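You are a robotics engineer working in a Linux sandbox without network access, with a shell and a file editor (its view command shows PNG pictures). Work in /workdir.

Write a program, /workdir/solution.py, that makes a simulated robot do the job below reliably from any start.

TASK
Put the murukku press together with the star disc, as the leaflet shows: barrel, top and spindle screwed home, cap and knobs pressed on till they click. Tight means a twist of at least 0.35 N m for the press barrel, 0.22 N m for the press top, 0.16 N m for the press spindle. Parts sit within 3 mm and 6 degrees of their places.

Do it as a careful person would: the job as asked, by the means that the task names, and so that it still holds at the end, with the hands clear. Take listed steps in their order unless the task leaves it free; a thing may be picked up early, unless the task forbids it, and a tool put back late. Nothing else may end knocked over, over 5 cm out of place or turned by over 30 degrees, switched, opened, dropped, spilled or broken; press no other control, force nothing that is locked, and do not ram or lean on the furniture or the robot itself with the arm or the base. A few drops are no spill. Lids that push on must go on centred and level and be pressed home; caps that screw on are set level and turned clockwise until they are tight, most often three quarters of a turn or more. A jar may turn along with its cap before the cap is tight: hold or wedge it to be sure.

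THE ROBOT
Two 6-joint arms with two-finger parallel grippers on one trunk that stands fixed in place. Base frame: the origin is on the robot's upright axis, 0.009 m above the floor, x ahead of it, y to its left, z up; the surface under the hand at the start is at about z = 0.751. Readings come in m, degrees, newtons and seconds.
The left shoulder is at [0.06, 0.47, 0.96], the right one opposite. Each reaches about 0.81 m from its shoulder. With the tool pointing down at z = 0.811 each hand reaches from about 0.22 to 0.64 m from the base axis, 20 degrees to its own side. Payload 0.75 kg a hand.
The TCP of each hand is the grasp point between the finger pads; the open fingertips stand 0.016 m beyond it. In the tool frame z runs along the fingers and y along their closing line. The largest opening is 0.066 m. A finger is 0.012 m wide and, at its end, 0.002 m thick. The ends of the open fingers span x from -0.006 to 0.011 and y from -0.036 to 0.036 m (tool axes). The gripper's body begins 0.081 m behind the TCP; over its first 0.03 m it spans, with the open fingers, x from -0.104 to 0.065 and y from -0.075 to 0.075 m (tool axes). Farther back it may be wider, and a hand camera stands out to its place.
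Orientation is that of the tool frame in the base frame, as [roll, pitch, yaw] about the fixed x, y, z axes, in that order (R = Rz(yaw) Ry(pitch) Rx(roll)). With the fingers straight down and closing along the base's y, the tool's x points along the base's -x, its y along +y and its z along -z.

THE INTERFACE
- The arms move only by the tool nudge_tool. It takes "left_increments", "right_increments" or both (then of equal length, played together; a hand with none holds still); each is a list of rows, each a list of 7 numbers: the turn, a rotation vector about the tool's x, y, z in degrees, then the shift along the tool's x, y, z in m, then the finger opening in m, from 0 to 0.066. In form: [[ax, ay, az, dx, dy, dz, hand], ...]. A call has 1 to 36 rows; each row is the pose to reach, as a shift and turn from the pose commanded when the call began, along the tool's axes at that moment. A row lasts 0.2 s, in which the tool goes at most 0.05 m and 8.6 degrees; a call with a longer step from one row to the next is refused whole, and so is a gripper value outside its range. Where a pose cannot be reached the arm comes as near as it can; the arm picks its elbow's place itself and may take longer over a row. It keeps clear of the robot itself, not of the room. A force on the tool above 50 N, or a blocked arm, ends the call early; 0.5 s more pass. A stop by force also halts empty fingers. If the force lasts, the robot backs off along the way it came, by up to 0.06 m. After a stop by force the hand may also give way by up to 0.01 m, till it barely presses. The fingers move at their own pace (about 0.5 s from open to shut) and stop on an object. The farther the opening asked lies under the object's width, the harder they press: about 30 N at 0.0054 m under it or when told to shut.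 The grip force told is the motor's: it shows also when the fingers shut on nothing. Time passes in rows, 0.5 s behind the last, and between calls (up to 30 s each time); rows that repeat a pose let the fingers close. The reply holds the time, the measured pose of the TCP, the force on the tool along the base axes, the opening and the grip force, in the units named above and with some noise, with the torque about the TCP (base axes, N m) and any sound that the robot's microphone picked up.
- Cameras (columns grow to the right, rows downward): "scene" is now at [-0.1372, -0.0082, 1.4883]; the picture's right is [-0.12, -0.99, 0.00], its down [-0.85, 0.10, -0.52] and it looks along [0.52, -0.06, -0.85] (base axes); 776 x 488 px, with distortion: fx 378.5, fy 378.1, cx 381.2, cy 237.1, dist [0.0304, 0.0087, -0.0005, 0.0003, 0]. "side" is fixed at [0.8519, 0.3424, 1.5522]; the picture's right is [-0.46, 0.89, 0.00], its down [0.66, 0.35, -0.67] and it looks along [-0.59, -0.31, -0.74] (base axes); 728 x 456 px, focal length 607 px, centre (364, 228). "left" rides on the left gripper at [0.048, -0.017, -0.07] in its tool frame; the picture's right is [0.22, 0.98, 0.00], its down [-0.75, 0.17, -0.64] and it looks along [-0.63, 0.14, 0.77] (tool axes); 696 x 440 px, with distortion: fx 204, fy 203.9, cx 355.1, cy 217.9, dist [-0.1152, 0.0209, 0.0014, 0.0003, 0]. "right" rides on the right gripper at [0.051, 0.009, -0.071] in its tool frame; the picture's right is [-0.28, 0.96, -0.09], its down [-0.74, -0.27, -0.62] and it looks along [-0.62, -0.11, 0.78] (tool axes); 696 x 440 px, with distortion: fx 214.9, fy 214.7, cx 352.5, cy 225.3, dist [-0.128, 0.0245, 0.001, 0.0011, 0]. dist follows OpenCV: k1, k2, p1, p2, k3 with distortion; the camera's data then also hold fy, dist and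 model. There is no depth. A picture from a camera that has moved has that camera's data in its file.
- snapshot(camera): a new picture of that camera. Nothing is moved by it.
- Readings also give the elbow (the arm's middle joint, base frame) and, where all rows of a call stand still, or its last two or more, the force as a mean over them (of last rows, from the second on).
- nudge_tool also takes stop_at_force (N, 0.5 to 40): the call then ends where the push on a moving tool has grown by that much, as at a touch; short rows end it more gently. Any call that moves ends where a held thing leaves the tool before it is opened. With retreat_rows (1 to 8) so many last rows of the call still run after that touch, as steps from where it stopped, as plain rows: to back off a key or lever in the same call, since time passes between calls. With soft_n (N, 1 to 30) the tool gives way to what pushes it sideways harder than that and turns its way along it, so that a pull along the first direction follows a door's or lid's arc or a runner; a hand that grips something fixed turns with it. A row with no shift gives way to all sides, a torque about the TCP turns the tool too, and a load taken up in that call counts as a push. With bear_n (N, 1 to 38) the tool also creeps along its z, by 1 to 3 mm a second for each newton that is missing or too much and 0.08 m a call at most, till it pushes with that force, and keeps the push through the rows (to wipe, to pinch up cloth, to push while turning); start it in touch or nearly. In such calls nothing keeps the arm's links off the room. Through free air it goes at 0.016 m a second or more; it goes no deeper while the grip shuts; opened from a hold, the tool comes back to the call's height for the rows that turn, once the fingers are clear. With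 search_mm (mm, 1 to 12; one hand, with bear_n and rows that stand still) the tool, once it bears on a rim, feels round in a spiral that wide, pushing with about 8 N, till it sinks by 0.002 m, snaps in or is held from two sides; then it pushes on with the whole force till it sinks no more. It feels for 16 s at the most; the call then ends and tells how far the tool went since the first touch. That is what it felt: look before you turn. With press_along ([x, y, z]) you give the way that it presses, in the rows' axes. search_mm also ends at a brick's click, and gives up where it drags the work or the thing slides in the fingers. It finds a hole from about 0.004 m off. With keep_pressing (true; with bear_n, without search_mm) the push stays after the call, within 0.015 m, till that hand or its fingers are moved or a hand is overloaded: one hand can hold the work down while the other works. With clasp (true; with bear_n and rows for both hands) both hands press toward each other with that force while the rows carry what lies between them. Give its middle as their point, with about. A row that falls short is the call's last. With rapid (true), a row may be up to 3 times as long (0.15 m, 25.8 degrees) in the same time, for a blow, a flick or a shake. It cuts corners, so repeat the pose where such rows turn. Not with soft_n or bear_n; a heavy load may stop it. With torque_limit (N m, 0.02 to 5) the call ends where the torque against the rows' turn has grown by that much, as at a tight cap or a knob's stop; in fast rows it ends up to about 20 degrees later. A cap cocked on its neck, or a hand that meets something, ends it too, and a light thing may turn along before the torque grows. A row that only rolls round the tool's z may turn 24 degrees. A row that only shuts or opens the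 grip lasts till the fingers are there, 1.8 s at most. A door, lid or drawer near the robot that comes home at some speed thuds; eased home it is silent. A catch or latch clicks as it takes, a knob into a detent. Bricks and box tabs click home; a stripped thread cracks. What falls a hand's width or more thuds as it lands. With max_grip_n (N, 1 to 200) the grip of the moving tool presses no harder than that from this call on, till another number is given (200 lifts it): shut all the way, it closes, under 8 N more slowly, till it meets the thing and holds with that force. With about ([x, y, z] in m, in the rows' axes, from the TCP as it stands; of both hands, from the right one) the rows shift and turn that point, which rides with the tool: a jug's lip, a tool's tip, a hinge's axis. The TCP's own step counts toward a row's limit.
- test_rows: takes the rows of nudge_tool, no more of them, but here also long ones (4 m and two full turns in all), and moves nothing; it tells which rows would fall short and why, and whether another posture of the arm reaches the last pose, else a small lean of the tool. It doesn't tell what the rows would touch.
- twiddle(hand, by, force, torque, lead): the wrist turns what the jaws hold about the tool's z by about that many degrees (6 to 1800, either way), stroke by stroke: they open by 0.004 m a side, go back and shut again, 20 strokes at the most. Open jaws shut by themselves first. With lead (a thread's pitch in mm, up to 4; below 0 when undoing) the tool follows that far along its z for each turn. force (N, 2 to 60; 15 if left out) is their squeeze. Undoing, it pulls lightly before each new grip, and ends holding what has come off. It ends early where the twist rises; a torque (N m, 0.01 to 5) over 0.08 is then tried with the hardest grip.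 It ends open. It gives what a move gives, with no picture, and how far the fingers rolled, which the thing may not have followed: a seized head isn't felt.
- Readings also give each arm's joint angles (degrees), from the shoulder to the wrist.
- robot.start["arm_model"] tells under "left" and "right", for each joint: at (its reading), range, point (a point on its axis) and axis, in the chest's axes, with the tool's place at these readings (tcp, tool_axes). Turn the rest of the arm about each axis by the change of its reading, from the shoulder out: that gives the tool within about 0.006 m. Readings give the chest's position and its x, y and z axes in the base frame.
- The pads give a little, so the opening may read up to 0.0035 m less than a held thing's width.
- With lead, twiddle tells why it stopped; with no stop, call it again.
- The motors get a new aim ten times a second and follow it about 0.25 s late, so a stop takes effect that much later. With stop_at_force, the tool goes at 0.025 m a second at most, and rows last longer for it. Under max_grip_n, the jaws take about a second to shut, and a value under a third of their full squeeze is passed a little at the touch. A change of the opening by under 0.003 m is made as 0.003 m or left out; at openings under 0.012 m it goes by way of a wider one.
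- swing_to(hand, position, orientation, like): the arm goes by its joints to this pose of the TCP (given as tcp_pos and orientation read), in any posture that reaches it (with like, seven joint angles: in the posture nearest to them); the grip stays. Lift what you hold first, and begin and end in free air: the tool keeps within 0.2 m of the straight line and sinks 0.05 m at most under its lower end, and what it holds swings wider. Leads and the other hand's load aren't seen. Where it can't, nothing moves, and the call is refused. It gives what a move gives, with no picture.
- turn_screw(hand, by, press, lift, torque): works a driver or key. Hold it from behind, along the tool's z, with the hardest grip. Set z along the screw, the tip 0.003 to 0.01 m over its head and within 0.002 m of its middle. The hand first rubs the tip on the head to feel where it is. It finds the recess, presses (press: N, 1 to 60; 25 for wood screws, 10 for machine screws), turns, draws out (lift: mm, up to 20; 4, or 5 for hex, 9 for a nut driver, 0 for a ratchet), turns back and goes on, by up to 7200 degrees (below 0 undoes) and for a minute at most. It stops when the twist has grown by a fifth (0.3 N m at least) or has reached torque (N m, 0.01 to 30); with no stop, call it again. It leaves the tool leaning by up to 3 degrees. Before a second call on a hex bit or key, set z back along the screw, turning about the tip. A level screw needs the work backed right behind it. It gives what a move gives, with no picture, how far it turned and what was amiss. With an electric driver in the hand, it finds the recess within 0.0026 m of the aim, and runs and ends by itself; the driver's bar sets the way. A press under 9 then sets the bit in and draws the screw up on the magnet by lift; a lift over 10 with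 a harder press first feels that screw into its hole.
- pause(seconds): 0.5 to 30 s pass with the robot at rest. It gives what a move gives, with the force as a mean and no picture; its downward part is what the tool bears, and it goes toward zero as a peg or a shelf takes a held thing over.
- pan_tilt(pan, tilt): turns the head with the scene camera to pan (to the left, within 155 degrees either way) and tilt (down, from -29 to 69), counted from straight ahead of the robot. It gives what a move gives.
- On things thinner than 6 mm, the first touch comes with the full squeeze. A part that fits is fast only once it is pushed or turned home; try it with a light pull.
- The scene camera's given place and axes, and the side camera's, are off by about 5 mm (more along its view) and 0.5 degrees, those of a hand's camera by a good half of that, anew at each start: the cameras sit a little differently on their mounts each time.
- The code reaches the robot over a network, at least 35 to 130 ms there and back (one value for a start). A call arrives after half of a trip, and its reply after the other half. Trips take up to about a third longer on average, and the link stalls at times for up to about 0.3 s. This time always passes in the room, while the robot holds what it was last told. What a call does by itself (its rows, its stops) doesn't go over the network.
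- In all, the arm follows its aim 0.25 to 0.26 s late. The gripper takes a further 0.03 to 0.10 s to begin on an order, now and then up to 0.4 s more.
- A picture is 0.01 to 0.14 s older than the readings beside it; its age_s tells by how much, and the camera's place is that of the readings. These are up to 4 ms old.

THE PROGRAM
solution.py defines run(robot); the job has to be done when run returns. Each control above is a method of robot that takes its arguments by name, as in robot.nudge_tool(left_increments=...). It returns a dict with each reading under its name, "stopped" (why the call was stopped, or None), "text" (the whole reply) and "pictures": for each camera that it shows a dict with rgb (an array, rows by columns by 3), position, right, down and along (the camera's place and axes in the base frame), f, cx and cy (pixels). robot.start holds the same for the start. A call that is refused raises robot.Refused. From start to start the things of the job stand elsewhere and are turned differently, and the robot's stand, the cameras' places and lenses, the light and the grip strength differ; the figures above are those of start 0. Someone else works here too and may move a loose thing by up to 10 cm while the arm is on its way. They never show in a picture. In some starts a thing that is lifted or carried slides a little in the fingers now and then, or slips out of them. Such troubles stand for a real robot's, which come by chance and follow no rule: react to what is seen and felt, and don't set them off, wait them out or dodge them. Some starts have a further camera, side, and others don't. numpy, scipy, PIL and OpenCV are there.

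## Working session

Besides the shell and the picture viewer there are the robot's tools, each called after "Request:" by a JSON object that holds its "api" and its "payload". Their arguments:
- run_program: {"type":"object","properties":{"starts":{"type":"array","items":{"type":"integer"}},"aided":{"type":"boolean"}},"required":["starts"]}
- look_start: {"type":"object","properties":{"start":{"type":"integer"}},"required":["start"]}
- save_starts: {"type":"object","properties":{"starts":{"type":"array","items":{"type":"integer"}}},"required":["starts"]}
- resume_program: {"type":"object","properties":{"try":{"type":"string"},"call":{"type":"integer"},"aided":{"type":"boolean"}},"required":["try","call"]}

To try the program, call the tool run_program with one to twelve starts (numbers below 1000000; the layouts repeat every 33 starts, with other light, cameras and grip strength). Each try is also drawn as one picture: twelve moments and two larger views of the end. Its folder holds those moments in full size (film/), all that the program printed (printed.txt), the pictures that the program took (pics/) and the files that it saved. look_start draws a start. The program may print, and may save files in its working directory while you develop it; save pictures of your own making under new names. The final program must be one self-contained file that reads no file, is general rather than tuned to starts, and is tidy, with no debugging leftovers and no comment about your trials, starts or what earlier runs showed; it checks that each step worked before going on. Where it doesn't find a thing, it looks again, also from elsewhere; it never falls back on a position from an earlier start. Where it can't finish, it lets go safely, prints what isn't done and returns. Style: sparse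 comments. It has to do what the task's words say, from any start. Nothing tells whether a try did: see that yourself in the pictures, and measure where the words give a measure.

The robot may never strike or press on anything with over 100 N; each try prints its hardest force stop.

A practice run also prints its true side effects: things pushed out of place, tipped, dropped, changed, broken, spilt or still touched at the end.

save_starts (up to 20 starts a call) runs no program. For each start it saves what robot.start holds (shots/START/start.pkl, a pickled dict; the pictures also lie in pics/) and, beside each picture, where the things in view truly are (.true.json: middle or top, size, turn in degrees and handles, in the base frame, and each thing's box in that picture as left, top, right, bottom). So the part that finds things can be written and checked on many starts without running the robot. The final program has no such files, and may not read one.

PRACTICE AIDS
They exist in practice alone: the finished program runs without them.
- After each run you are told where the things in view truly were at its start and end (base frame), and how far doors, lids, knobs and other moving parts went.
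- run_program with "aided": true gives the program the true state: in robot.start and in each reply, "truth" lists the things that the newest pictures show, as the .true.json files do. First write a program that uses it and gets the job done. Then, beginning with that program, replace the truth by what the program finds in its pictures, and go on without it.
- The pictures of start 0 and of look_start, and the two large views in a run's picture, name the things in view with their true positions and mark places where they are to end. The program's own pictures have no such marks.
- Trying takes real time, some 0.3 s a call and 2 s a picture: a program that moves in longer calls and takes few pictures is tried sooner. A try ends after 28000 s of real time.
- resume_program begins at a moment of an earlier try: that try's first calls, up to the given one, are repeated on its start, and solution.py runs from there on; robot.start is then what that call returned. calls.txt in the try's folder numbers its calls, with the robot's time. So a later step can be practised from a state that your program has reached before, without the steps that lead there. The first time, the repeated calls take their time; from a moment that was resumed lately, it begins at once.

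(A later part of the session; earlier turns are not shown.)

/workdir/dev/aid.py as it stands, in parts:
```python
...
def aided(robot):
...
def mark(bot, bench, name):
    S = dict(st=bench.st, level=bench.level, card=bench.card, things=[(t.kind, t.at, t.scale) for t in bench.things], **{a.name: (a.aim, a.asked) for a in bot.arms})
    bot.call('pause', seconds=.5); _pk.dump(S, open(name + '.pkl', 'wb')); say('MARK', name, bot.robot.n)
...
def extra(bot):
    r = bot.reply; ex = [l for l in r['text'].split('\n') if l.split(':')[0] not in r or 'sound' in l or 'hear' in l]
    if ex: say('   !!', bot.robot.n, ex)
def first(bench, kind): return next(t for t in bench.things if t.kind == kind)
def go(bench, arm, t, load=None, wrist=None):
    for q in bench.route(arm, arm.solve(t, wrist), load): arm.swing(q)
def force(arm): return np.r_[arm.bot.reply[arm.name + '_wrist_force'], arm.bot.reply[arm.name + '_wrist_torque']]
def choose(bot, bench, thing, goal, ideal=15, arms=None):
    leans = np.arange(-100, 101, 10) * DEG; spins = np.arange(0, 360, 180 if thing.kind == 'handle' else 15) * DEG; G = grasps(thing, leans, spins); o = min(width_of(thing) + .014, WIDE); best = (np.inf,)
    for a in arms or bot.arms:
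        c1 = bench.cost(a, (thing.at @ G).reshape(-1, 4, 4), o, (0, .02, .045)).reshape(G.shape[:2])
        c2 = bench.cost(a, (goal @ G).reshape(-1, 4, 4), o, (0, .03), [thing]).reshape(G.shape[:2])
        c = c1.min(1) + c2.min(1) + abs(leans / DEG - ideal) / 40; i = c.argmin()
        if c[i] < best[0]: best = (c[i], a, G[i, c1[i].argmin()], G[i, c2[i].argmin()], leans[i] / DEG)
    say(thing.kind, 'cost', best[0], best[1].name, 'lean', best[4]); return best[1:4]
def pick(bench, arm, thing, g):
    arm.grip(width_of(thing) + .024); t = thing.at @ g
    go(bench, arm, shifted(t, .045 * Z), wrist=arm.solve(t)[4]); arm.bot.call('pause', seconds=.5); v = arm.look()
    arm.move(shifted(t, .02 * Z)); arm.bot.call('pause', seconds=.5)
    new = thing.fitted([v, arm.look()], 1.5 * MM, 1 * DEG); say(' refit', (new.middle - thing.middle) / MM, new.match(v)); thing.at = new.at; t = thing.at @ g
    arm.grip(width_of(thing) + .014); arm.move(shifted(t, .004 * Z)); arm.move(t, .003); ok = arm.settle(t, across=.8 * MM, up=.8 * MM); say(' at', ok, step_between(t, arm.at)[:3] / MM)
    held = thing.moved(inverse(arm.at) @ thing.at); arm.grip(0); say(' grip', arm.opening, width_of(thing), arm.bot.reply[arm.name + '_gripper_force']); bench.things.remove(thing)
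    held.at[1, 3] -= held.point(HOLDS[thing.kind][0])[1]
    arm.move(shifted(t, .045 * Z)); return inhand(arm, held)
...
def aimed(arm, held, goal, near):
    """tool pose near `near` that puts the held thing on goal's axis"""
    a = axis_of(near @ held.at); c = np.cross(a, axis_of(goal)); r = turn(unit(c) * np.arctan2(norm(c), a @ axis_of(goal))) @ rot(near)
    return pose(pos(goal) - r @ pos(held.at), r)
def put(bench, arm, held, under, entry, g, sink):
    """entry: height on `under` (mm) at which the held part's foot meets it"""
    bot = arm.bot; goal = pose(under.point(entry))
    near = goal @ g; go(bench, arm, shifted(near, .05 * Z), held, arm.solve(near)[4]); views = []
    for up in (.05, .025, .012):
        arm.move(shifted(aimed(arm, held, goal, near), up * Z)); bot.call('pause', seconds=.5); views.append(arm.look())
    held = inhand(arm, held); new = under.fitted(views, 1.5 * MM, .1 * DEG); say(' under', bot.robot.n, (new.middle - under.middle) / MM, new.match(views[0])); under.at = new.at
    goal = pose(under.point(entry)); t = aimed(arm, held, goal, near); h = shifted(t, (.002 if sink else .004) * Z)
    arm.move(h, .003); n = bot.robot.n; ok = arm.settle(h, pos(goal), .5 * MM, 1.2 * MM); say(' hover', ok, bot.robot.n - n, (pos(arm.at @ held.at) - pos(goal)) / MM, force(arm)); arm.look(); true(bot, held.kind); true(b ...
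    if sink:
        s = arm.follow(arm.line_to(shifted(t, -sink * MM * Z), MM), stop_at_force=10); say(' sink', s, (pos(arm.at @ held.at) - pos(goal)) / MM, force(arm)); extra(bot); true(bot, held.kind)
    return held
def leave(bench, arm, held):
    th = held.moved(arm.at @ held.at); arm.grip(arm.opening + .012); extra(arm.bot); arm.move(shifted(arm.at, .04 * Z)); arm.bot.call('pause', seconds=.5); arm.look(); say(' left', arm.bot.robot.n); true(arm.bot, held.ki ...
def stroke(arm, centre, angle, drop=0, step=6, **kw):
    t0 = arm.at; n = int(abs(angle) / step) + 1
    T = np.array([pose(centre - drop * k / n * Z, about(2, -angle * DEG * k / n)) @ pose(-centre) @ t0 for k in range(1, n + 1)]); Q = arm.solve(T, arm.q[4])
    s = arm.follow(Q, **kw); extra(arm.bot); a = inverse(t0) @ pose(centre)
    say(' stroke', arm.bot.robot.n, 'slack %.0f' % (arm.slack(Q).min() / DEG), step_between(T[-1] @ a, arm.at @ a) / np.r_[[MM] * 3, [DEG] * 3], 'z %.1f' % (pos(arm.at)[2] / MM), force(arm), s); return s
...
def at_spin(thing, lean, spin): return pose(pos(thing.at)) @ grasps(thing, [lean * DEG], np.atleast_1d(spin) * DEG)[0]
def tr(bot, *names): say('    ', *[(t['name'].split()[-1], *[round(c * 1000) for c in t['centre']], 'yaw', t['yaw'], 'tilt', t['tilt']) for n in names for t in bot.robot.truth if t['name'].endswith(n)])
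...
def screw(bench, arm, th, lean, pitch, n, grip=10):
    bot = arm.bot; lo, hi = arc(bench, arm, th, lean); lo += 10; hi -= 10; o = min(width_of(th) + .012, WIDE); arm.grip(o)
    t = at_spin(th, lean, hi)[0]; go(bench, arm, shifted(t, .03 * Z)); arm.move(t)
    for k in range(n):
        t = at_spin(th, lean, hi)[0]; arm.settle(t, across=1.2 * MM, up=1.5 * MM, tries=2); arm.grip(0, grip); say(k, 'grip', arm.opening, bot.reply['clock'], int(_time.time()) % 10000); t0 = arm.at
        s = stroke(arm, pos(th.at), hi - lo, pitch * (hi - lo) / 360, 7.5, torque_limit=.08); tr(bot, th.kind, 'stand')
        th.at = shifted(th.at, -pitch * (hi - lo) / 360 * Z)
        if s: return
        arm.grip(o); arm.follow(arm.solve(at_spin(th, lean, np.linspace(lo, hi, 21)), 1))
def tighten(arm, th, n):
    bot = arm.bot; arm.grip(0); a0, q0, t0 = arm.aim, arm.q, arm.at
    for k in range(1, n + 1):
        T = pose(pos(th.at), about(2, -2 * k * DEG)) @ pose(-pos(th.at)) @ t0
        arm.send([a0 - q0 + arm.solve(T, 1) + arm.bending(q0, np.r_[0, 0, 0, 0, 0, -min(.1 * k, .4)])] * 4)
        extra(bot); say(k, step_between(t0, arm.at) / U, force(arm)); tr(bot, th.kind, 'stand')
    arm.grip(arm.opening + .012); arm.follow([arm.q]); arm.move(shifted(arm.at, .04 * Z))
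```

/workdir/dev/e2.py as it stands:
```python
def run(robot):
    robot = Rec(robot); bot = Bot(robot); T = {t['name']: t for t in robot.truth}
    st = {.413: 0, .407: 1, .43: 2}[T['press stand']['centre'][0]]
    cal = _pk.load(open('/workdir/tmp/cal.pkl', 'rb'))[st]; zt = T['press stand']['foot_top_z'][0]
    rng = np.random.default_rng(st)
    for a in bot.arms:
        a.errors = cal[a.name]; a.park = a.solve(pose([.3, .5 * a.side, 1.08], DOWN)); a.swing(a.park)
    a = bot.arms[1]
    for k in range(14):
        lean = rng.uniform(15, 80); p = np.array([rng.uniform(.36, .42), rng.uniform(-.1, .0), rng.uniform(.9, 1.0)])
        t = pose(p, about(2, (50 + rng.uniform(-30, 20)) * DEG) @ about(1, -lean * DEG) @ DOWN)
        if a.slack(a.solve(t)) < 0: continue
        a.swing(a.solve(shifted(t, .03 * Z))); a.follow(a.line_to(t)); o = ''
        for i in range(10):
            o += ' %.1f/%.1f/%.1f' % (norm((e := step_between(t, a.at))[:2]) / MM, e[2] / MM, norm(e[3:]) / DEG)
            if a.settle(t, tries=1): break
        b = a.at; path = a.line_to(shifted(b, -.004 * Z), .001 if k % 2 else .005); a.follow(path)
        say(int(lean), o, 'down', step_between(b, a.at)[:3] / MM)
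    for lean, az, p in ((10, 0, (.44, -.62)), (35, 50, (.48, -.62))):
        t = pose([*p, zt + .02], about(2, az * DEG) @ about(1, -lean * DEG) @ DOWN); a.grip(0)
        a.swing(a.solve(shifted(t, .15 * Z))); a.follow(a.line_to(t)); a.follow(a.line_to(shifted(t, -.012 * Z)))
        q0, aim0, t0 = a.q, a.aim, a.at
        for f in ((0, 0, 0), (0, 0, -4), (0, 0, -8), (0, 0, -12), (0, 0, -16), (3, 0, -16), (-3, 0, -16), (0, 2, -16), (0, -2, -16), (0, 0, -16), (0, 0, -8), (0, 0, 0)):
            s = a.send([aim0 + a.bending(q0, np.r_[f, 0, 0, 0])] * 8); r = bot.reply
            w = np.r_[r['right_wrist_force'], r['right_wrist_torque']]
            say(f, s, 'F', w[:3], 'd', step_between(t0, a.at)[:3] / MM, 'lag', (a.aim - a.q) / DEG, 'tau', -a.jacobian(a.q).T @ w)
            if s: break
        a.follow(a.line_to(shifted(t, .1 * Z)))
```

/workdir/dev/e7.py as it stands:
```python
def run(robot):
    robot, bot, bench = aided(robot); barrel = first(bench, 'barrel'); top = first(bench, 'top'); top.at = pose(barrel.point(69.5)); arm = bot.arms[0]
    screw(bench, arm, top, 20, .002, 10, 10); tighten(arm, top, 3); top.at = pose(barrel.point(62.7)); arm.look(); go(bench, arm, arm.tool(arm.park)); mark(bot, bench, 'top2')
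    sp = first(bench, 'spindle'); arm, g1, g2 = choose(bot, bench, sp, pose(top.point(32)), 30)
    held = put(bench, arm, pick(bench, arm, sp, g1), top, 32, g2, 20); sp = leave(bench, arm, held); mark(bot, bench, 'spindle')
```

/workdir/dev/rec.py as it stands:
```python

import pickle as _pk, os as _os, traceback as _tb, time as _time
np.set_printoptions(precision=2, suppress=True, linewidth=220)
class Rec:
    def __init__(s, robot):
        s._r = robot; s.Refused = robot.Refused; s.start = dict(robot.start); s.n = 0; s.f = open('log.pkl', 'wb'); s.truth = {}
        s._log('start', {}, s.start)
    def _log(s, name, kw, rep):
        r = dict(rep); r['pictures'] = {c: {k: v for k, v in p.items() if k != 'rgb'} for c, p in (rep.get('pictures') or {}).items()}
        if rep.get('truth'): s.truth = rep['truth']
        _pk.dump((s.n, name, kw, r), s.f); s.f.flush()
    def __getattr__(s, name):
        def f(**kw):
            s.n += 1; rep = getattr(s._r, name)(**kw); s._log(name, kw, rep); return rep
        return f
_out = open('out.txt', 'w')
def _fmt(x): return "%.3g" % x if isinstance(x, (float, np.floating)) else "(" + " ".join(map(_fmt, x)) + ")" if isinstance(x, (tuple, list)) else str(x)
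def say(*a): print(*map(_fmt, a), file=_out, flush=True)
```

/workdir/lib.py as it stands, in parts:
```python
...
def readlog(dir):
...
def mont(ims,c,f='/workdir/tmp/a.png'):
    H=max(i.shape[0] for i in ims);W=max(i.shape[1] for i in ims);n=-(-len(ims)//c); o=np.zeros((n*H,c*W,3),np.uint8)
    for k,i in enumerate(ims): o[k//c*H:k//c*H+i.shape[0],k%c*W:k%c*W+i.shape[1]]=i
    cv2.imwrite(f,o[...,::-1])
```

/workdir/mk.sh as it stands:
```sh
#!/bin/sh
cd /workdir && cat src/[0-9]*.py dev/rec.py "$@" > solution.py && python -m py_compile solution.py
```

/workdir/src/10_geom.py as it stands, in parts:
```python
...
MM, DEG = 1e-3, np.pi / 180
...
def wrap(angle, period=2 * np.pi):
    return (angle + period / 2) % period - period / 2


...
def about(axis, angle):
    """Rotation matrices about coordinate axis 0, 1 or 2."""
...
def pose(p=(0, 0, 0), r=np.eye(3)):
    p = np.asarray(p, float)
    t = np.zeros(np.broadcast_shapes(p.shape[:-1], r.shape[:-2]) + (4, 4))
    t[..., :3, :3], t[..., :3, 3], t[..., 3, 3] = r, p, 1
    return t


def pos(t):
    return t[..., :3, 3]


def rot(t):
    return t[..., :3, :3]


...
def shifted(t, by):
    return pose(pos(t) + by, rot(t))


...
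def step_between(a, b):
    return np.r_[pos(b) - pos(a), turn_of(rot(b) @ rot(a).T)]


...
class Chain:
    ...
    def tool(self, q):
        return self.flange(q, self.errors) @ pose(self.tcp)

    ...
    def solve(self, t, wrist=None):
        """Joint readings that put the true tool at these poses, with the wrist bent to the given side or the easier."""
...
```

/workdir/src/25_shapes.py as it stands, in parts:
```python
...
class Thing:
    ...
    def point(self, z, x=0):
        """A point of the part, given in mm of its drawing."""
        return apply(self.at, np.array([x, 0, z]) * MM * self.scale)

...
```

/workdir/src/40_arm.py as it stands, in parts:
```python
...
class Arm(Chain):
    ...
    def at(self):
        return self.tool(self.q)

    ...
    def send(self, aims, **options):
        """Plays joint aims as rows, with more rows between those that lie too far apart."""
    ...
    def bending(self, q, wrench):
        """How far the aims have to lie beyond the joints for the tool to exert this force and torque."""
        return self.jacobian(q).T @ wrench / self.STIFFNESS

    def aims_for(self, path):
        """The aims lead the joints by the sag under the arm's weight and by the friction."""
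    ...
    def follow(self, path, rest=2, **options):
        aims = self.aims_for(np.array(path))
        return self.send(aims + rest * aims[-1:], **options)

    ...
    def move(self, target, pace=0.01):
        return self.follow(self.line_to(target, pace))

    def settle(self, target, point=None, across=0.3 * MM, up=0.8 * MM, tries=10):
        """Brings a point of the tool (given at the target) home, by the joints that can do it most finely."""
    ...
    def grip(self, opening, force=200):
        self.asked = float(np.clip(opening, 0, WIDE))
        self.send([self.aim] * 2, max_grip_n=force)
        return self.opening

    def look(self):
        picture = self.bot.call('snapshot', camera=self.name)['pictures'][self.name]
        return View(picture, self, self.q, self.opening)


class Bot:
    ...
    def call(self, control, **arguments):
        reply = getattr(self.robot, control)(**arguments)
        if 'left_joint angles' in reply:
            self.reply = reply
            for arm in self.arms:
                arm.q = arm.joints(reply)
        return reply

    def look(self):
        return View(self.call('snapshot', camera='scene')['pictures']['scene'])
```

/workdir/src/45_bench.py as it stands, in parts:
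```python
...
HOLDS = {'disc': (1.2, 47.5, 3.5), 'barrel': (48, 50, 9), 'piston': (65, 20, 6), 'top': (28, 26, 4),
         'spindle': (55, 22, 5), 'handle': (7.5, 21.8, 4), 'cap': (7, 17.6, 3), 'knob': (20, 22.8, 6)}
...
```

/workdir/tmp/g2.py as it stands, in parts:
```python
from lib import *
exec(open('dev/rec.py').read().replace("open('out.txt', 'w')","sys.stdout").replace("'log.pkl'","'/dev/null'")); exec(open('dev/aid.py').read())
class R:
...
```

```bash
cd /workdir && sed -i '/self.bias += 0.3 \* (goal - self.q)/d' src/40_arm.py && python - <<'E'
s=open('dev/aid.py').read()
a=s.index("    goal = pose(under.point(entry)); t = aimed(arm, held, goal, near); h ="); b=s.index("    return held\ndef leave")
s=s[:a]+'''    goal = pose(under.point(entry, x)); t = aimed(arm, held, goal, near)
    for d in np.arange(-2, sink + 1, 3):
        s = arm.move(shifted(t, -d * MM * Z), 1.5 * MM); e = (pos(arm.at @ held.at) - pos(goal)) / MM; say(' sink', d, s, e, force(arm)); extra(bot); tr(bot, held.kind, 'stand')
        if e[2] + d > 6: break
    arm.look()
'''+s[b:]
s=s.replace("def put(bench, arm, held, under, entry, g, sink):","def put(bench, arm, held, under, entry, g, sink, x=0):").replace("bot = arm.bot; goal = pose(under.point(entry))","bot = arm.bot; goal = pose(under.point(entry, x))")
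s=s.replace("arm.move(shifted(aimed(arm, held, goal, near), up * Z)); bot.call('pause', seconds=.5); views.append(arm.look())","w = shifted(aimed(arm, held, goal, near), up * Z); arm.move(w); views.append(arm.look()); say(' miss', step_between(w, arm.at) / U)")
s=s.replace("; arm.settle(t, across=1.2 * MM, up=1.5 * MM, tries=2); arm.grip(0, grip)","; say(step_between(t, arm.at) / U); arm.grip(0, grip)")
s=s.replace("        s = stroke(arm, pos(th.at), hi - lo, pitch * (hi - lo) / 360, 7.5, torque_limit=.08); tr(bot, th.kind, 'stand')","""        sp = np.linspace(hi, lo, int((hi - lo) / 7) + 2)[1:]; T = shifted(at_spin(th, lean, sp), -pitch * (hi - sp)[:, None] / 360 * Z); s = arm.follow(arm.solve(T, 1), 1, torque_limit=.08); extra(bot)
        say(' stroke', step_between(T[-1], arm.at) / U, force(arm), s); tr(bot, th.kind, 'stand')""")
s=s.replace("np.linspace(lo, hi, 21)), 1))","np.linspace(lo, hi, 23)), 1), 1)")
s=s.replace("arm.send([a0 - q0 + arm.solve(T, 1) + arm.bending(q0, np.r_[0, 0, 0, 0, 0, -min(.1 * k, .4)])] * 4)","arm.send([arm.aims_for(arm.solve(T, 1)[None])[0] + arm.bending(q0, np.r_[0, 0, 0, 0, 0, -min(.1 * k, .4)])] * 4)")
s=s.replace("arm.grip(arm.opening + .012); arm.follow([arm.q]); arm.move(shifted(arm.at, .04 * Z))","arm.grip(arm.opening + .012); w = shifted(arm.at, .04 * Z); arm.move(w); say('up', step_between(w, arm.at) / U)")
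s=s.replace("arm.bot.call('pause', seconds=.5)\n    new = thing","pass\n    new = thing").replace("ok = arm.settle(t, across=.8 * MM, up=.8 * MM)","ok = arm.settle(t, across=MM, up=MM, tries=4)")
open('dev/aid.py','w').write(s)
E
./mk.sh dev/aid.py dev/e7.py
```

```text
(no output)
```

Request:
{"api": "resume_program", "payload": {"try": "015_start2", "call": 299, "aided": true}}

```text
start 2: the program ran to its end; ended at 631 s after 87 calls; force stops 0; side effects: the hand isn't clear of mp spindle; picture: runs/021_start2/film.png
truly, at the start (base frame, m): press stand middle [0.43, 0.033, 0.804], turned -79.0 degrees; star disc middle [0.346, 0.22, 0.786], turned -72.0 degrees; press piston middle [0.436, 0.278, 0.811], turned 55.0 degrees; cross handle middle [0.559, -0.28, 0.786], turned -8.0 degrees; press barrel middle [0.373, 0.413, 0.793], turned 32.0 degrees; press top middle [0.445, 0.168, 0.791], turned -19.0 degrees; press spindle middle [0.437, -0.359, 0.776], turned 157.0 degrees; spindle cap middle [0.344, -0.042, 0.772], turned 151.0 degrees; wooden knob middle [0.33, 0.07, 0.778], turned 172.0 degrees; wooden knob middle [0.561, -0.172, 0.786], turned -122.0 degrees; pinhole disc middle [0.334, 0.288, 0.786], turned -80.0 degrees; disc board middle [0.393, 0.225, 0.776], turned -80.0 degrees; ribbon disc middle [0.359, 0.145, 0.786], turned -80.0 degrees; murukku leaflet middle [0.607, 0.163, 0.899], turned -81.0 degrees; spindle board middle [0.483, -0.198, 0.785], turned -92.0 degrees
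truly, at the end (base frame, m): press stand middle [0.419, 0.027, 0.804], turned -96.0 degrees; cross handle middle [0.559, -0.28, 0.786], turned -8.0 degrees; press barrel middle [0.419, 0.027, 0.869], turned -163.0 degrees; press top middle [0.419, 0.027, 0.909], turned 161.0 degrees; press spindle middle [0.419, 0.027, 0.962], turned -117.0 degrees; spindle cap middle [0.344, -0.042, 0.772], turned 151.0 degrees; wooden knob middle [0.33, 0.07, 0.778], turned 172.0 degrees; wooden knob middle [0.561, -0.172, 0.786], turned -122.0 degrees; ribbon disc middle [0.359, 0.145, 0.786], turned -80.0 degrees; murukku leaflet middle [0.607, 0.163, 0.899], turned -81.0 degrees; press lever middle [0.396, 0.69, 0.834], turned to -0.0 degrees (shut 0.0, open 140.0); disc board middle [0.393, 0.225, 0.776], turned -80.0 degrees; spindle board middle [0.483, -0.198, 0.785], turned -92.0 degrees; press plate middle [0.361, 0.685, 0.8], turned to -0.0 degrees (shut 0.0, open 112.0); puri press middle [0.36, 0.686, 0.8], turned -83.0 degrees; pinhole disc middle [0.334, 0.288, 0.786], turned -80.0 degrees
truly, parts that move: press lever turns from 0 (shut) to 140 (open) degrees: -0 at the start, -0 to -0 on the way, -0 at the end; press plate turns from 0 (shut) to 112 (open) degrees: -0 at the start, -0 to -0 on the way, -0 at the end
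```

```bash
cd /workdir && cat runs/021*/out.txt | sed 's/  */ /g'; tail -1 runs/021*/calls.txt
```

```text
arc 20 -135 35 35
[ 0.38 -0.52 1.63 -0.15 -0.1 -0.17]
0 grip 0.0252 416 8299
 stroke [-0.14 -0.46 0.99 -0.17 -0.21 0.27] [-15.7 12.7 0.6 -0.2 -0.24 0.19] None
 (top 419 27 916 yaw -102 tilt 0) (stand 419 27 804 yaw -96 tilt 0)
[-0.1 -0.09 -1.04 -0.1 -0.06 -0.25]
1 grip 0.025 434 8329
 stroke [-0.77 -1.37 -1.22 -0.09 0.09 -0.15] [-15.7 12.3 0. -0.22 -0.27 0.14] None
 (top 419 27 915 yaw 123 tilt 0) (stand 419 27 804 yaw -96 tilt 0)
[-0.8 0.26 -0.99 -0.15 -0.09 -0.27]
2 grip 0.0251 452 8360
 stroke [-0.33 -0.65 -1.15 -0.23 -0.16 0.14] [-13.7 11.1 -1. 0.01 -0.19 0.22] None
 (top 419 27 914 yaw -12 tilt 0) (stand 419 27 804 yaw -96 tilt 0)
[-0.69 0.35 -1.18 -0.1 -0.16 0.02]
3 grip 0.025 468 8387
 stroke [-0.74 -1.17 -1.45 0.01 0.06 0.17] [-14.3 11.9 -0.1 -0.33 -0.23 0.17] None
 (top 419 27 914 yaw -147 tilt 0) (stand 419 27 804 yaw -96 tilt 0)
[-0.79 -0.33 -0.94 0.09 -0.02 -0.46]
4 grip 0.0251 485 8414
 stroke [-1.03 -1.46 -1.59 -0.07 -0.18 0.24] [-15.8 12.3 0.3 -0.18 -0.32 0.16] None
 (top 419 27 913 yaw 78 tilt 0) (stand 419 27 804 yaw -96 tilt 0)
[-1. -0.14 -1.21 -0.04 -0.11 -0.07]
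5 grip 0.025 499 8436
 stroke [-0.8 -1.07 -2.26 -0.07 -0.13 0.19] [-14. 11.8 -0.6 -0.19 -0.32 0.15] None
 (top 419 27 912 yaw -57 tilt 0) (stand 419 27 804 yaw -96 tilt 0)
[-0.89 0.55 -0.9 -0.1 0.05 -0.31]
6 grip 0.025 514 8461
 stroke [-0.71 -1.09 -1.76 0.16 -0.01 -0.06] [-15.3 12.8 -0.4 -0.16 -0.32 0.12] None
 (top 419 27 911 yaw 168 tilt 0) (stand 419 27 804 yaw -96 tilt 0)
[-0.5 0.05 -1.35 -0. -0.05 -0.06]
7 grip 0.0251 530 8487
 stroke [ 0.1 -0.17 -2.52 0.06 -0.07 0.07] [-15. 13.1 0.2 -0.17 -0.38 0.13] None
 (top 419 27 911 yaw 33 tilt 0) (stand 419 27 804 yaw -96 tilt 0)
[-0.5 -0.07 -1.02 -0.08 -0.16 -0.16]
8 grip 0.025 548 8516
 stroke [-0.79 -1.17 -1.57 -0.26 -0.15 0.02] [-14.2 12.3 -0.2 -0.11 -0.24 0.15] None
 (top 419 27 910 yaw -102 tilt 0) (stand 419 27 804 yaw -96 tilt 0)
[ 0.32 0.42 -1.39 -0. -0. -0.1 ]
9 grip 0.025 564 8544
 stroke [-0.18 -0.18 -1.15 -0.07 -0.09 -0.01] [-13.7 12. -0.1 -0.12 -0.28 0.07] None
 (top 419 27 909 yaw 163 tilt 0) (stand 419 27 804 yaw -96 tilt 0)
1 [ 0.09 0.01 -0.06 -0.12 0.09 -1.76] [ 12. -19.4 0.8 0.3 0.07 0.31]
 (top 419 27 909 yaw 161 tilt 0) (stand 419 27 804 yaw -96 tilt 0)
2 [-0.09 -0.06 -0.1 0. -0.08 -4.09] [ 12.5 -18.4 1.5 0.16 0.18 0.35]
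 (top 419 27 909 yaw 161 tilt 0) (stand 419 27 804 yaw -96 tilt 0)
3 [-0.38 -0.37 -0.17 0.46 0.21 -6.47] [ 11.1 -17.1 1.2 0.17 0.04 0.28]
 (top 419 27 909 yaw 161 tilt 0) (stand 419 27 804 yaw -96 tilt 0)
up [-0.1 -0.42 -1.26 -0.12 0.05 0.22]
MARK top2 52
spindle cost 1.58 right lean 50
 refit [ 0.61 0.41 -0.48] (0.283 226)
 at True [0.15 0.02 0.22]
 grip 0.0204 0.0216 32.7
 inhand 67 [-0.4 -0.56 2.02] [-0.03 2.19 0.04] (0.396 178) (0.483 178)
 miss [-0.41 -0.04 -2.45 -0.44 -0.01 -0.08]
 miss [ 0.67 -0.59 -1.16 -0.3 -0.22 -0. ]
 miss [ 0.29 -0.78 -1.22 -0.24 -0.27 0.09]
 inhand 76 [-0.44 0.18 1.22] [-0.19 2.4 0.25] (0.335 178) (0.383 176)
 under 76 [-1.23 -0.61 0.97] (0.505 192)
 sink -2 None [-0.31 -0.47 -1.05] [ 8.7 7. -2.4 -0.11 0.05 0.21]
 (spindle 419 24 964 yaw -116 tilt 4) (stand 419 27 804 yaw -96 tilt 0)
 sink 1 None [ 0.14 -0.01 -1.22] [10.1 8.5 -2. -0.13 0.13 0.2 ]
 (spindle 419 24 964 yaw -116 tilt 4) (stand 419 27 804 yaw -96 tilt 0)
 sink 4 None [ 0.59 1.05 -2.25] [ 2.4 3.5 3.7 -0.22 0.04 0.16]
 (spindle 420 24 963 yaw -117 tilt 1) (stand 419 26 804 yaw -96 tilt 1)
 sink 7 None [ 0.68 2.13 -2.41] [ 3.1 3.3 5.9 -0.19 0.08 0.21]
 (spindle 420 25 963 yaw -117 tilt 1) (stand 419 26 804 yaw -96 tilt 0)
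 sink 10 None [ 0.11 4.3 -2.63] [ 4.3 5.2 8.4 -0.11 0.06 0.23]
 (spindle 419 26 962 yaw -117 tilt 0) (stand 419 27 804 yaw -96 tilt 0)
 left 86
 true press spindle (0.419 0.027 0.962) yaw -117 tilt 0
 true spindle cap (0.344 -0.042 0.772) yaw 151 tilt 0
 true press stand (0.419 0.027 0.804) yaw -96 tilt 0
MARK spindle 87
386 631.1 s pause
```

```bash
cd /workdir && python - <<'E'
from lib import *
L=readlog('runs/021_start2'); last=0
for n,name,kw,r in L[40:50]:
    print(n,name,len(kw.get('left_increments',[])),kw.get('max_grip_n'),r.get('left_opening'),r.get('left_gripper_force'),round(r.get('clock',0)-last,1)); last=r.get('clock',0)
E
cp runs/021_start2/spindle.pkl tmp/resume.pkl; cat > dev/e10.py <<'E'
def run(robot):
    robot, bot, bench = aided(robot); top = first(bench, 'top'); sp = first(bench, 'spindle'); top.at = pose(first(bench, 'barrel').point(62.7)); sp.at = pose(top.point(29.6)); arm = bot.arms[1]
    go(bench, arm, arm.tool(arm.park)); arm = bot.arms[0]
    screw(bench, arm, sp, 25, .0035, 4, 200); arm.look(); mark(bot, bench, 'spindle2')
E
./mk.sh dev/aid.py dev/e10.py
```

```text
40 nudge_tool 2 10 0.025 9.6 564.0
41 nudge_tool 23 None 0.0241 9.3 7.9
42 nudge_tool 2 200 0.0371 0.1 2.1
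43 nudge_tool 24 None 0.0371 0.1 5.3
44 nudge_tool 2 200 0.0248 33.0 1.2
45 nudge_tool 4 None 0.0248 32.6 1.4
46 nudge_tool 4 None 0.0248 33.0 1.3
47 nudge_tool 4 None 0.0248 33.4 1.4
48 nudge_tool 2 200 0.0367 0.1 2.0
49 nudge_tool 7 None 0.0367 0.1 2.0
```

Request:
{"api": "resume_program", "payload": {"try": "021_start2", "call": 386, "aided": true}}

```text
start 2: the program ran to its end; ended at 697 s after 23 calls; force stops 0; side effects: the hand isn't clear of mp spindle; picture: runs/022_start2/film.png
truly, at the start (base frame, m): press stand middle [0.43, 0.033, 0.804], turned -79.0 degrees; star disc middle [0.346, 0.22, 0.786], turned -72.0 degrees; press piston middle [0.436, 0.278, 0.811], turned 55.0 degrees; cross handle middle [0.559, -0.28, 0.786], turned -8.0 degrees; press barrel middle [0.373, 0.413, 0.793], turned 32.0 degrees; press top middle [0.445, 0.168, 0.791], turned -19.0 degrees; press spindle middle [0.437, -0.359, 0.776], turned 157.0 degrees; spindle cap middle [0.344, -0.042, 0.772], turned 151.0 degrees; wooden knob middle [0.33, 0.07, 0.778], turned 172.0 degrees; wooden knob middle [0.561, -0.172, 0.786], turned -122.0 degrees; pinhole disc middle [0.334, 0.288, 0.786], turned -80.0 degrees; disc board middle [0.393, 0.225, 0.776], turned -80.0 degrees; ribbon disc middle [0.359, 0.145, 0.786], turned -80.0 degrees; murukku leaflet middle [0.607, 0.163, 0.899], turned -81.0 degrees; spindle board middle [0.483, -0.198, 0.785], turned -92.0 degrees
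truly, at the end (base frame, m): press stand middle [0.419, 0.027, 0.804], turned -96.0 degrees; cross handle middle [0.559, -0.28, 0.786], turned -8.0 degrees; press barrel middle [0.419, 0.027, 0.869], turned -163.0 degrees; press top middle [0.419, 0.027, 0.909], turned 161.0 degrees; press spindle middle [0.419, 0.027, 0.955], turned 84.0 degrees; spindle cap middle [0.344, -0.042, 0.772], turned 151.0 degrees; wooden knob middle [0.33, 0.07, 0.778], turned 172.0 degrees; wooden knob middle [0.561, -0.172, 0.786], turned -122.0 degrees; ribbon disc middle [0.359, 0.145, 0.786], turned -80.0 degrees; murukku leaflet middle [0.607, 0.163, 0.899], turned -81.0 degrees; disc board middle [0.393, 0.225, 0.776], turned -80.0 degrees; spindle board middle [0.483, -0.198, 0.785], turned -92.0 degrees; pinhole disc middle [0.334, 0.288, 0.786], turned -80.0 degrees; flowered water bottle middle [0.789, 0.133, 0.903], turned -113.0 degrees; big kneading bowl middle [0.806, -0.122, 0.822], turned -81.0 degrees
truly, parts that move: press lever turns from 0 (shut) to 140 (open) degrees: -0 at the start, -0 to -0 on the way, -0 at the end; press plate turns from 0 (shut) to 112 (open) degrees: -0 at the start, -0 to -0 on the way, -0 at the end
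```

```bash
cd /workdir && cat runs/022*/out.txt | sed 's/  */ /g'; tail -1 runs/022*/calls.txt
```

```text
arc 25 -125 25 31
[ 0.34 0.44 1.14 -0.12 0.05 0.05]
0 grip 0.0204 640 9009
 stroke [-1.35 -1.86 0.63 -0.51 -0.21 0.17] [-13.4 9.9 0.1 -0.04 -0.24 0.16] None
 (spindle 419 27 961 yaw 113 tilt 0) (stand 419 27 804 yaw -96 tilt 0)
[-0.48 0.06 -1.28 -0.02 -0.13 -0.34]
1 grip 0.0204 654 9028
 stroke [-0.75 -1.08 -1.66 -0.09 -0.02 -0.13] [-9. 6.1 0.5 -0.03 -0.26 0.09] None
 (spindle 419 27 959 yaw -17 tilt 0) (stand 419 27 804 yaw -96 tilt 0)
[-0.28 0.09 -1.24 0.02 0.06 -0.1 ]
2 grip 0.0202 667 9045
 stroke [-0.84 -1.07 -1.89 -0.21 -0.21 -0.14] [-13.7 11.3 -0.7 -0.08 -0.36 0.09] None
 (spindle 419 27 957 yaw -147 tilt 0) (stand 419 27 804 yaw -96 tilt 0)
[-0.74 0.22 -0.78 -0.05 0.09 -0.32]
3 grip 0.0204 683 9070
 stroke [-0.56 -1.28 -1.37 -0.01 0.01 -0.38] [-14.9 10.6 -0.8 -0.2 -0.51 0.16] None
 (spindle 419 27 955 yaw 84 tilt 0) (stand 419 27 804 yaw -96 tilt 0)
MARK spindle2 23
409 697.2 s pause
```

```bash
cd /workdir && cp runs/022_start2/spindle2.pkl tmp/resume.pkl; cat >> dev/aid.py <<'E'
def push(arm, kind, levels):
    a0, q0, t0, f0 = arm.aim, arm.q, arm.at, force(arm)
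    for f in levels:
        s = arm.send([a0 + arm.bending(q0, np.r_[0, 0, -f, 0, 0, 0])] * 3); extra(arm.bot); say(' push', f, s, step_between(t0, arm.at) / U, force(arm)); tr(arm.bot, kind, 'stand')
        if s: return
    arm.send([a0] * 2)
E
cat > dev/e10.py <<'E'
def run(robot):
    robot, bot, bench = aided(robot); top = first(bench, 'top'); sp = first(bench, 'spindle'); sp.at = pose(top.point(22.5)); arm = bot.arms[0]
    screw(bench, arm, sp, 25, .0049, 14, 200); tighten(arm, sp, 5)
    T = {t['name']: t for t in robot.truth}; sp.at[2, 3] = T['press spindle']['foot_top_z'][0]; yaw = T['press spindle']['yaw']
    for hold in ((23, 26, 4), (8, 57.6, 5)):
        HOLDS['top'] = hold; arm.grip(hold[1] * MM + .012); t = at_spin(top, 20, -40)[0]; go(bench, arm, shifted(t, .03 * Z)); arm.move(t); say('hold', hold, step_between(t, arm.at) / U); tighten(arm, top, 4)
    go(bench, arm, arm.tool(arm.park)); mark(bot, bench, 'spindle3')
    h = first(bench, 'handle'); best = None
    arm = bot.arms[1]; head = np.arctan2(*(pos(sp.at) - arm.shoulder)[1::-1]) / DEG; y = head + wrap(yaw + 25 - head, 60); goal = pose(sp.point(81), about(2, y * DEG))
    arm, g1, g2 = choose(bot, bench, h, goal, 30); g2 = pose(r=rot(goal)) @ g2
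    held = put(bench, arm, pick(bench, arm, h, g1), sp, 81, g2, 13); t0 = shifted(arm.at, -.003 * Z); c = sp.point(72)
    for k in range(1, 10):
        arm.move(pose(c, about(2, -5 * k * DEG)) @ pose(-c) @ t0); say(' turn', k, (pos(arm.at @ held.at) - c) / MM, force(arm)); tr(bot, 'handle', 'spindle'); extra(bot)
        if pos(arm.at)[2] < pos(t0)[2] + .0008: break
    h = leave(bench, arm, held); mark(bot, bench, 'handle')
E
./mk.sh dev/aid.py dev/e10.py
```

```text
(no output)
```

Request:
{"api": "resume_program", "payload": {"try": "022_start2", "call": 409, "aided": true}}

```text
start 2: the program ran to its end; ended at 903 s after 106 calls; force stops 0; side effects: none; picture: runs/023_start2/film.png
truly, at the start (base frame, m): press stand middle [0.43, 0.033, 0.804], turned -79.0 degrees; star disc middle [0.346, 0.22, 0.786], turned -72.0 degrees; press piston middle [0.436, 0.278, 0.811], turned 55.0 degrees; cross handle middle [0.559, -0.28, 0.786], turned -8.0 degrees; press barrel middle [0.373, 0.413, 0.793], turned 32.0 degrees; press top middle [0.445, 0.168, 0.791], turned -19.0 degrees; press spindle middle [0.437, -0.359, 0.776], turned 157.0 degrees; spindle cap middle [0.344, -0.042, 0.772], turned 151.0 degrees; wooden knob middle [0.33, 0.07, 0.778], turned 172.0 degrees; wooden knob middle [0.561, -0.172, 0.786], turned -122.0 degrees; pinhole disc middle [0.334, 0.288, 0.786], turned -80.0 degrees; disc board middle [0.393, 0.225, 0.776], turned -80.0 degrees; ribbon disc middle [0.359, 0.145, 0.786], turned -80.0 degrees; murukku leaflet middle [0.607, 0.163, 0.899], turned -81.0 degrees; spindle board middle [0.483, -0.198, 0.785], turned -92.0 degrees
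truly, at the end (base frame, m): press stand middle [0.42, 0.025, 0.804], turned -98.0 degrees; cross handle middle [0.421, 0.025, 0.984], turned 21.0 degrees; press barrel middle [0.42, 0.025, 0.868], turned -168.0 degrees; press top middle [0.42, 0.025, 0.91], turned 147.0 degrees; press spindle middle [0.42, 0.025, 0.943], turned -151.0 degrees; spindle cap middle [0.344, -0.042, 0.772], turned 151.0 degrees; wooden knob middle [0.33, 0.07, 0.778], turned 172.0 degrees; wooden knob middle [0.563, -0.173, 0.785], turned -33.0 degrees; ribbon disc middle [0.359, 0.145, 0.786], turned -80.0 degrees; murukku leaflet middle [0.607, 0.163, 0.899], turned -81.0 degrees; press lever middle [0.396, 0.69, 0.834], turned to -0.0 degrees (shut 0.0, open 140.0); disc board middle [0.393, 0.225, 0.776], turned -80.0 degrees; press plate middle [0.361, 0.685, 0.8], turned to -0.0 degrees (shut 0.0, open 112.0); spindle board middle [0.483, -0.198, 0.785], turned -92.0 degrees; puri press middle [0.36, 0.686, 0.8], turned -83.0 degrees; pinhole disc middle [0.334, 0.288, 0.786], turned -80.0 degrees
truly, parts that move: press lever turns from 0 (shut) to 140 (open) degrees: -0 at the start, -0 to -0 on the way, -0 at the end; press plate turns from 0 (shut) to 112 (open) degrees: -0 at the start, -0 to -0 on the way, -0 at the end
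```

```bash
cd /workdir && cat runs/023*/out.txt | sed 's/  */ /g; s/(stand 419 27 804 yaw -96 tilt 0)//' | grep -v '^\[\|grip 0.02' | tail -n +12; tail -1 runs/023*/calls.txt
```

```text
 stroke [-1.24 -1.58 -1.02 -0.22 -0.14 -0.06] [-16. 10.4 0.2 -0.08 -0.35 0.14] None
 (spindle 419 27 944 yaw -6 tilt 0) 
 stroke [-0.71 -1.06 -0.38 -0.09 0.01 0.52] [-15.1 10.4 -0.2 -0.16 -0.44 0.32] None
 (spindle 419 27 943 yaw -138 tilt 0) 
 stroke [ -2.69 -1.44 0.63 0.13 0.07 132.85] [-8.5 13.3 -4.4 -0.36 -0.03 -0.18] stopped in row 2 (left hand): the torque grew by the amount asked; the commanded pose is now the measured one
 (spindle 419 27 943 yaw -136 tilt 0) 
1 [ 0.1 -0.05 -0.15 -0.16 -0.2 -1.21] [ 12.4 -20.5 0. 0.27 0.17 0.32]
 (spindle 419 27 943 yaw -137 tilt 0) 
2 [ 0.09 -0.08 -0.08 -0.08 -0.23 -3.52] [ 12.3 -19.8 0.2 0.31 0.22 0.38]
 (spindle 419 27 943 yaw -139 tilt 0) 
3 [ 0.2 -0.31 -0.04 0.2 -0.1 -5.47] [ 12.8 -18.7 0. 0.07 0.06 0.37]
 (spindle 419 27 943 yaw -140 tilt 0) 
4 [ 0.6 -0.47 0.24 0.29 -0.44 -7.99] [ 13.7 -19.4 -0.5 0.04 0.16 0.37]
 (spindle 419 26 943 yaw -142 tilt 0) (stand 419 26 804 yaw -97 tilt 0)
5 [ 0.71 -0.59 0.31 0.34 -0.41 -10.47] [ 13.4 -17. -0.4 0.24 0.02 0.29]
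 (spindle 420 26 943 yaw -142 tilt 0) (stand 420 26 804 yaw -97 tilt 0)
up [ 1.11 2.1 12.79 -0.95 -1.15 0.91]
hold (23 26 4) [ 0.02 0.24 -0.14 0.12 0.07 0.04]
1 [ 0.04 -0.09 -0.1 0.21 -0.19 -2.22] [ 5.6 -7.3 -0.7 0.01 -0.16 0.08]
 (top 420 26 910 yaw 159 tilt 0) (stand 420 26 804 yaw -97 tilt 0)
2 [ 0.09 -0.05 -0.12 0.18 -0.01 -3.98] [ 7.3 -11. 0.3 0.16 0.16 0.31]
 (top 420 26 910 yaw 158 tilt 0) (stand 420 26 804 yaw -97 tilt 0)
3 [ 0.13 -0.02 -0.11 0.11 -0.22 -6.35] [ 9.9 -11.1 0.4 0.19 0.32 0.34]
 (top 420 26 910 yaw 157 tilt 0) (stand 420 26 804 yaw -97 tilt 0)
4 [ 0.08 0.07 -0.13 0.37 -0.4 -8.6 ] [ 5.9 -5.1 -3.5 -0.47 -0.07 0.34]
 (top 420 26 910 yaw 155 tilt 0) (stand 420 26 804 yaw -97 tilt 0)
up [ 0.59 0.91 -0.79 0.18 0.13 -0.13]
hold (8 57.6 5) [-0.44 -0.13 -1.64 0.32 0.27 -0.03]
1 [-0.07 0.03 -0. 0.05 0.09 -1.29] [ 7.9 -10.1 0. 0.21 -0.09 0.39]
 (top 420 26 910 yaw 154 tilt 0) (stand 420 26 804 yaw -97 tilt 0)
2 [-0.12 0.06 -0.01 -0. -0. -3.69] [ 9.6 -13.4 1.1 0.24 0.31 0.44]
 (top 420 26 910 yaw 151 tilt 0) (stand 420 26 804 yaw -97 tilt 0)
3 [-0.09 0.1 -0.02 0.06 0.04 -5.41] [ 5.5 -5.8 -2.3 -0.31 0.28 0.37]
 (top 420 26 910 yaw 149 tilt 0) (stand 420 26 804 yaw -97 tilt 0)
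4 [ 0.25 -0.7 0.4 0.12 -0.33 -7.89] [ 11.9 -13.4 0.2 -0.12 0.61 0.39]
 (top 420 25 910 yaw 147 tilt 0) (stand 420 25 804 yaw -98 tilt 0)
up [ 0.19 0.64 -0.28 0.13 0.17 0.13]
MARK spindle3 65
handle cost 1.5 right lean 30
 refit [ 0.14 -0.14 0.02] (0.569 298)
 at True [-0.22 0.4 -0. ]
 inhand 77 [ 0.44 -0.02 -0.21] [ 0.76 0.14 -0.13] (0.453 250) (0.524 250)
 miss [ 0.56 -0.35 -1.34 -0.17 0.07 -0.08]
 miss [-0.35 -0.59 -3.51 -0.61 0.14 -0.01]
 miss [ 0.12 -0.66 -3.66 -0.53 0.13 0.19]
 inhand 85 [-0.08 -0.24 0.33] [-1.04 -0.09 0.45] (0.47 250) (0.484 251)
 under 85 [ 0.31 -0.83 0.65] (0.178 199)
 sink -2 None [-0.8 0.39 -1.35] [10.9 13.6 1.2 -0.2 0.23 0.1 ]
 (handle 420 26 993 yaw 64 tilt 1) (stand 420 25 804 yaw -98 tilt 0)
 sink 1 None [-0.43 0.45 -4.64] [12.5 13.4 1.1 -0.17 0.23 0.01]
 (handle 421 26 990 yaw 63 tilt 0) (stand 420 25 804 yaw -98 tilt 0)
 sink 4 None [-0.14 -0.53 -7.42] [ 6.3 8.8 -0.9 -0.12 -0.01 0.02]
 (handle 421 25 987 yaw 63 tilt 1) (stand 420 25 804 yaw -98 tilt 0)
 sink 7 None [ 0.15 -0.47 -8.82] [10.5 13.6 2. -0.26 0.12 0.03]
 (handle 421 25 986 yaw 63 tilt 0) (stand 420 25 804 yaw -98 tilt 0)
 sink 10 None [-0.07 -0.21 -9.11] [ 9.2 12.7 2.8 -0.28 0.15 0.04]
 (handle 421 26 985 yaw 63 tilt 1) (stand 420 25 804 yaw -98 tilt 0)
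 sink 13 None [ 0.87 0.66 -9.65] [ 2.6 2.8 11.3 -0.33 0.19 0.04]
 (handle 421 27 985 yaw 63 tilt 1) (stand 421 25 804 yaw -98 tilt 0)
 turn 1 [-0.23 -0.23 -1.01] [ 8.4 10.1 3.8 -0.24 0.25 0.02]
 (handle 421 26 985 yaw 58 tilt 1) (spindle 420 25 943 yaw -151 tilt 0)
 turn 2 [ 1.02 1.27 -0.29] [-4.8 -5.7 2.6 -0.24 0.25 -0.02]
 (handle 422 27 986 yaw 53 tilt 1) (spindle 421 26 943 yaw -151 tilt 0)
 turn 3 [ 1.6 1.28 -0.27] [-2.1 -3.4 4.9 -0.03 0.1 0.03]
 (handle 422 27 986 yaw 48 tilt 1) (spindle 421 26 943 yaw -151 tilt 0)
 turn 4 [ 0.8 -0.02 -0.75] [ -9. -14.7 -0.6 0.14 -0.04 0.06]
 (handle 421 26 985 yaw 44 tilt 1) (spindle 420 25 943 yaw -151 tilt 0)
 turn 5 [ 1.09 0.07 -0.77] [ -9.6 -15.1 -0.1 0.2 -0.04 0.06]
 (handle 422 26 985 yaw 38 tilt 1) (spindle 421 25 943 yaw -151 tilt 0)
 turn 6 [ 0.83 -0.22 -0.76] [ -7.8 -13.9 -1.5 0.17 -0.09 0.06]
 (handle 422 25 985 yaw 34 tilt 1) (spindle 420 25 943 yaw -151 tilt 0)
 turn 7 [ 0.09 0. -1.67] [ -7.3 -14. -2.3 0.21 -0.07 0.09]
 (handle 421 26 984 yaw 28 tilt 1) (spindle 420 25 943 yaw -151 tilt 0)
 turn 8 [-0.07 -0.23 -1.86] [ -8.8 -15.7 -1.4 0.17 -0.03 0.1 ]
 (handle 421 26 984 yaw 24 tilt 2) (spindle 420 25 943 yaw -151 tilt 0)
 turn 9 [ 0.02 -0.29 -1.49] [ -9.2 -15.8 -2.7 0.15 -0.01 0.08]
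 (handle 421 25 984 yaw 18 tilt 2) (spindle 420 25 943 yaw -151 tilt 0)
 left 105
 true cross handle (0.421 0.025 0.984) yaw 21 tilt 1
 true press stand (0.42 0.025 0.804) yaw -98 tilt 0
MARK handle 106
515 902.8 s pause
```

```bash
cd /workdir && ls runs/023_start2/pics/*.png runs/022_start2/pics/*.png | tr '\n' ' '; python - <<'E'
from lib import *
import glob
f=sorted(glob.glob('runs/023_start2/pics/*.png')); g=glob.glob('runs/022_start2/pics/*.png'); h=sorted(glob.glob('runs/021_start2/pics/*_right.png'))
def crop(p,x,y,w=240,h=220): return cv2.resize(cv2.imread(p)[y:y+h,x:x+w,::-1],None,fx=2,fy=2,interpolation=cv2.INTER_CUBIC)
mont([crop(f[1],220,90),crop(f[3],220,120),crop(f[-1],220,130),crop(g[0],230,100),crop(h[1],220,100),crop(h[-1],220,130)],3)
E
```

```text
runs/022_start2/pics/465_left.png runs/023_start2/pics/540_right.png runs/023_start2/pics/542_right.png runs/023_start2/pics/549_right.png runs/023_start2/pics/552_right.png runs/023_start2/pics/554_right.png runs/023_start2/pics/556_right.png runs/023_start2/pics/557_right.png runs/023_start2/pics/564_right.png runs/023_start2/pics/577_right.png 
```

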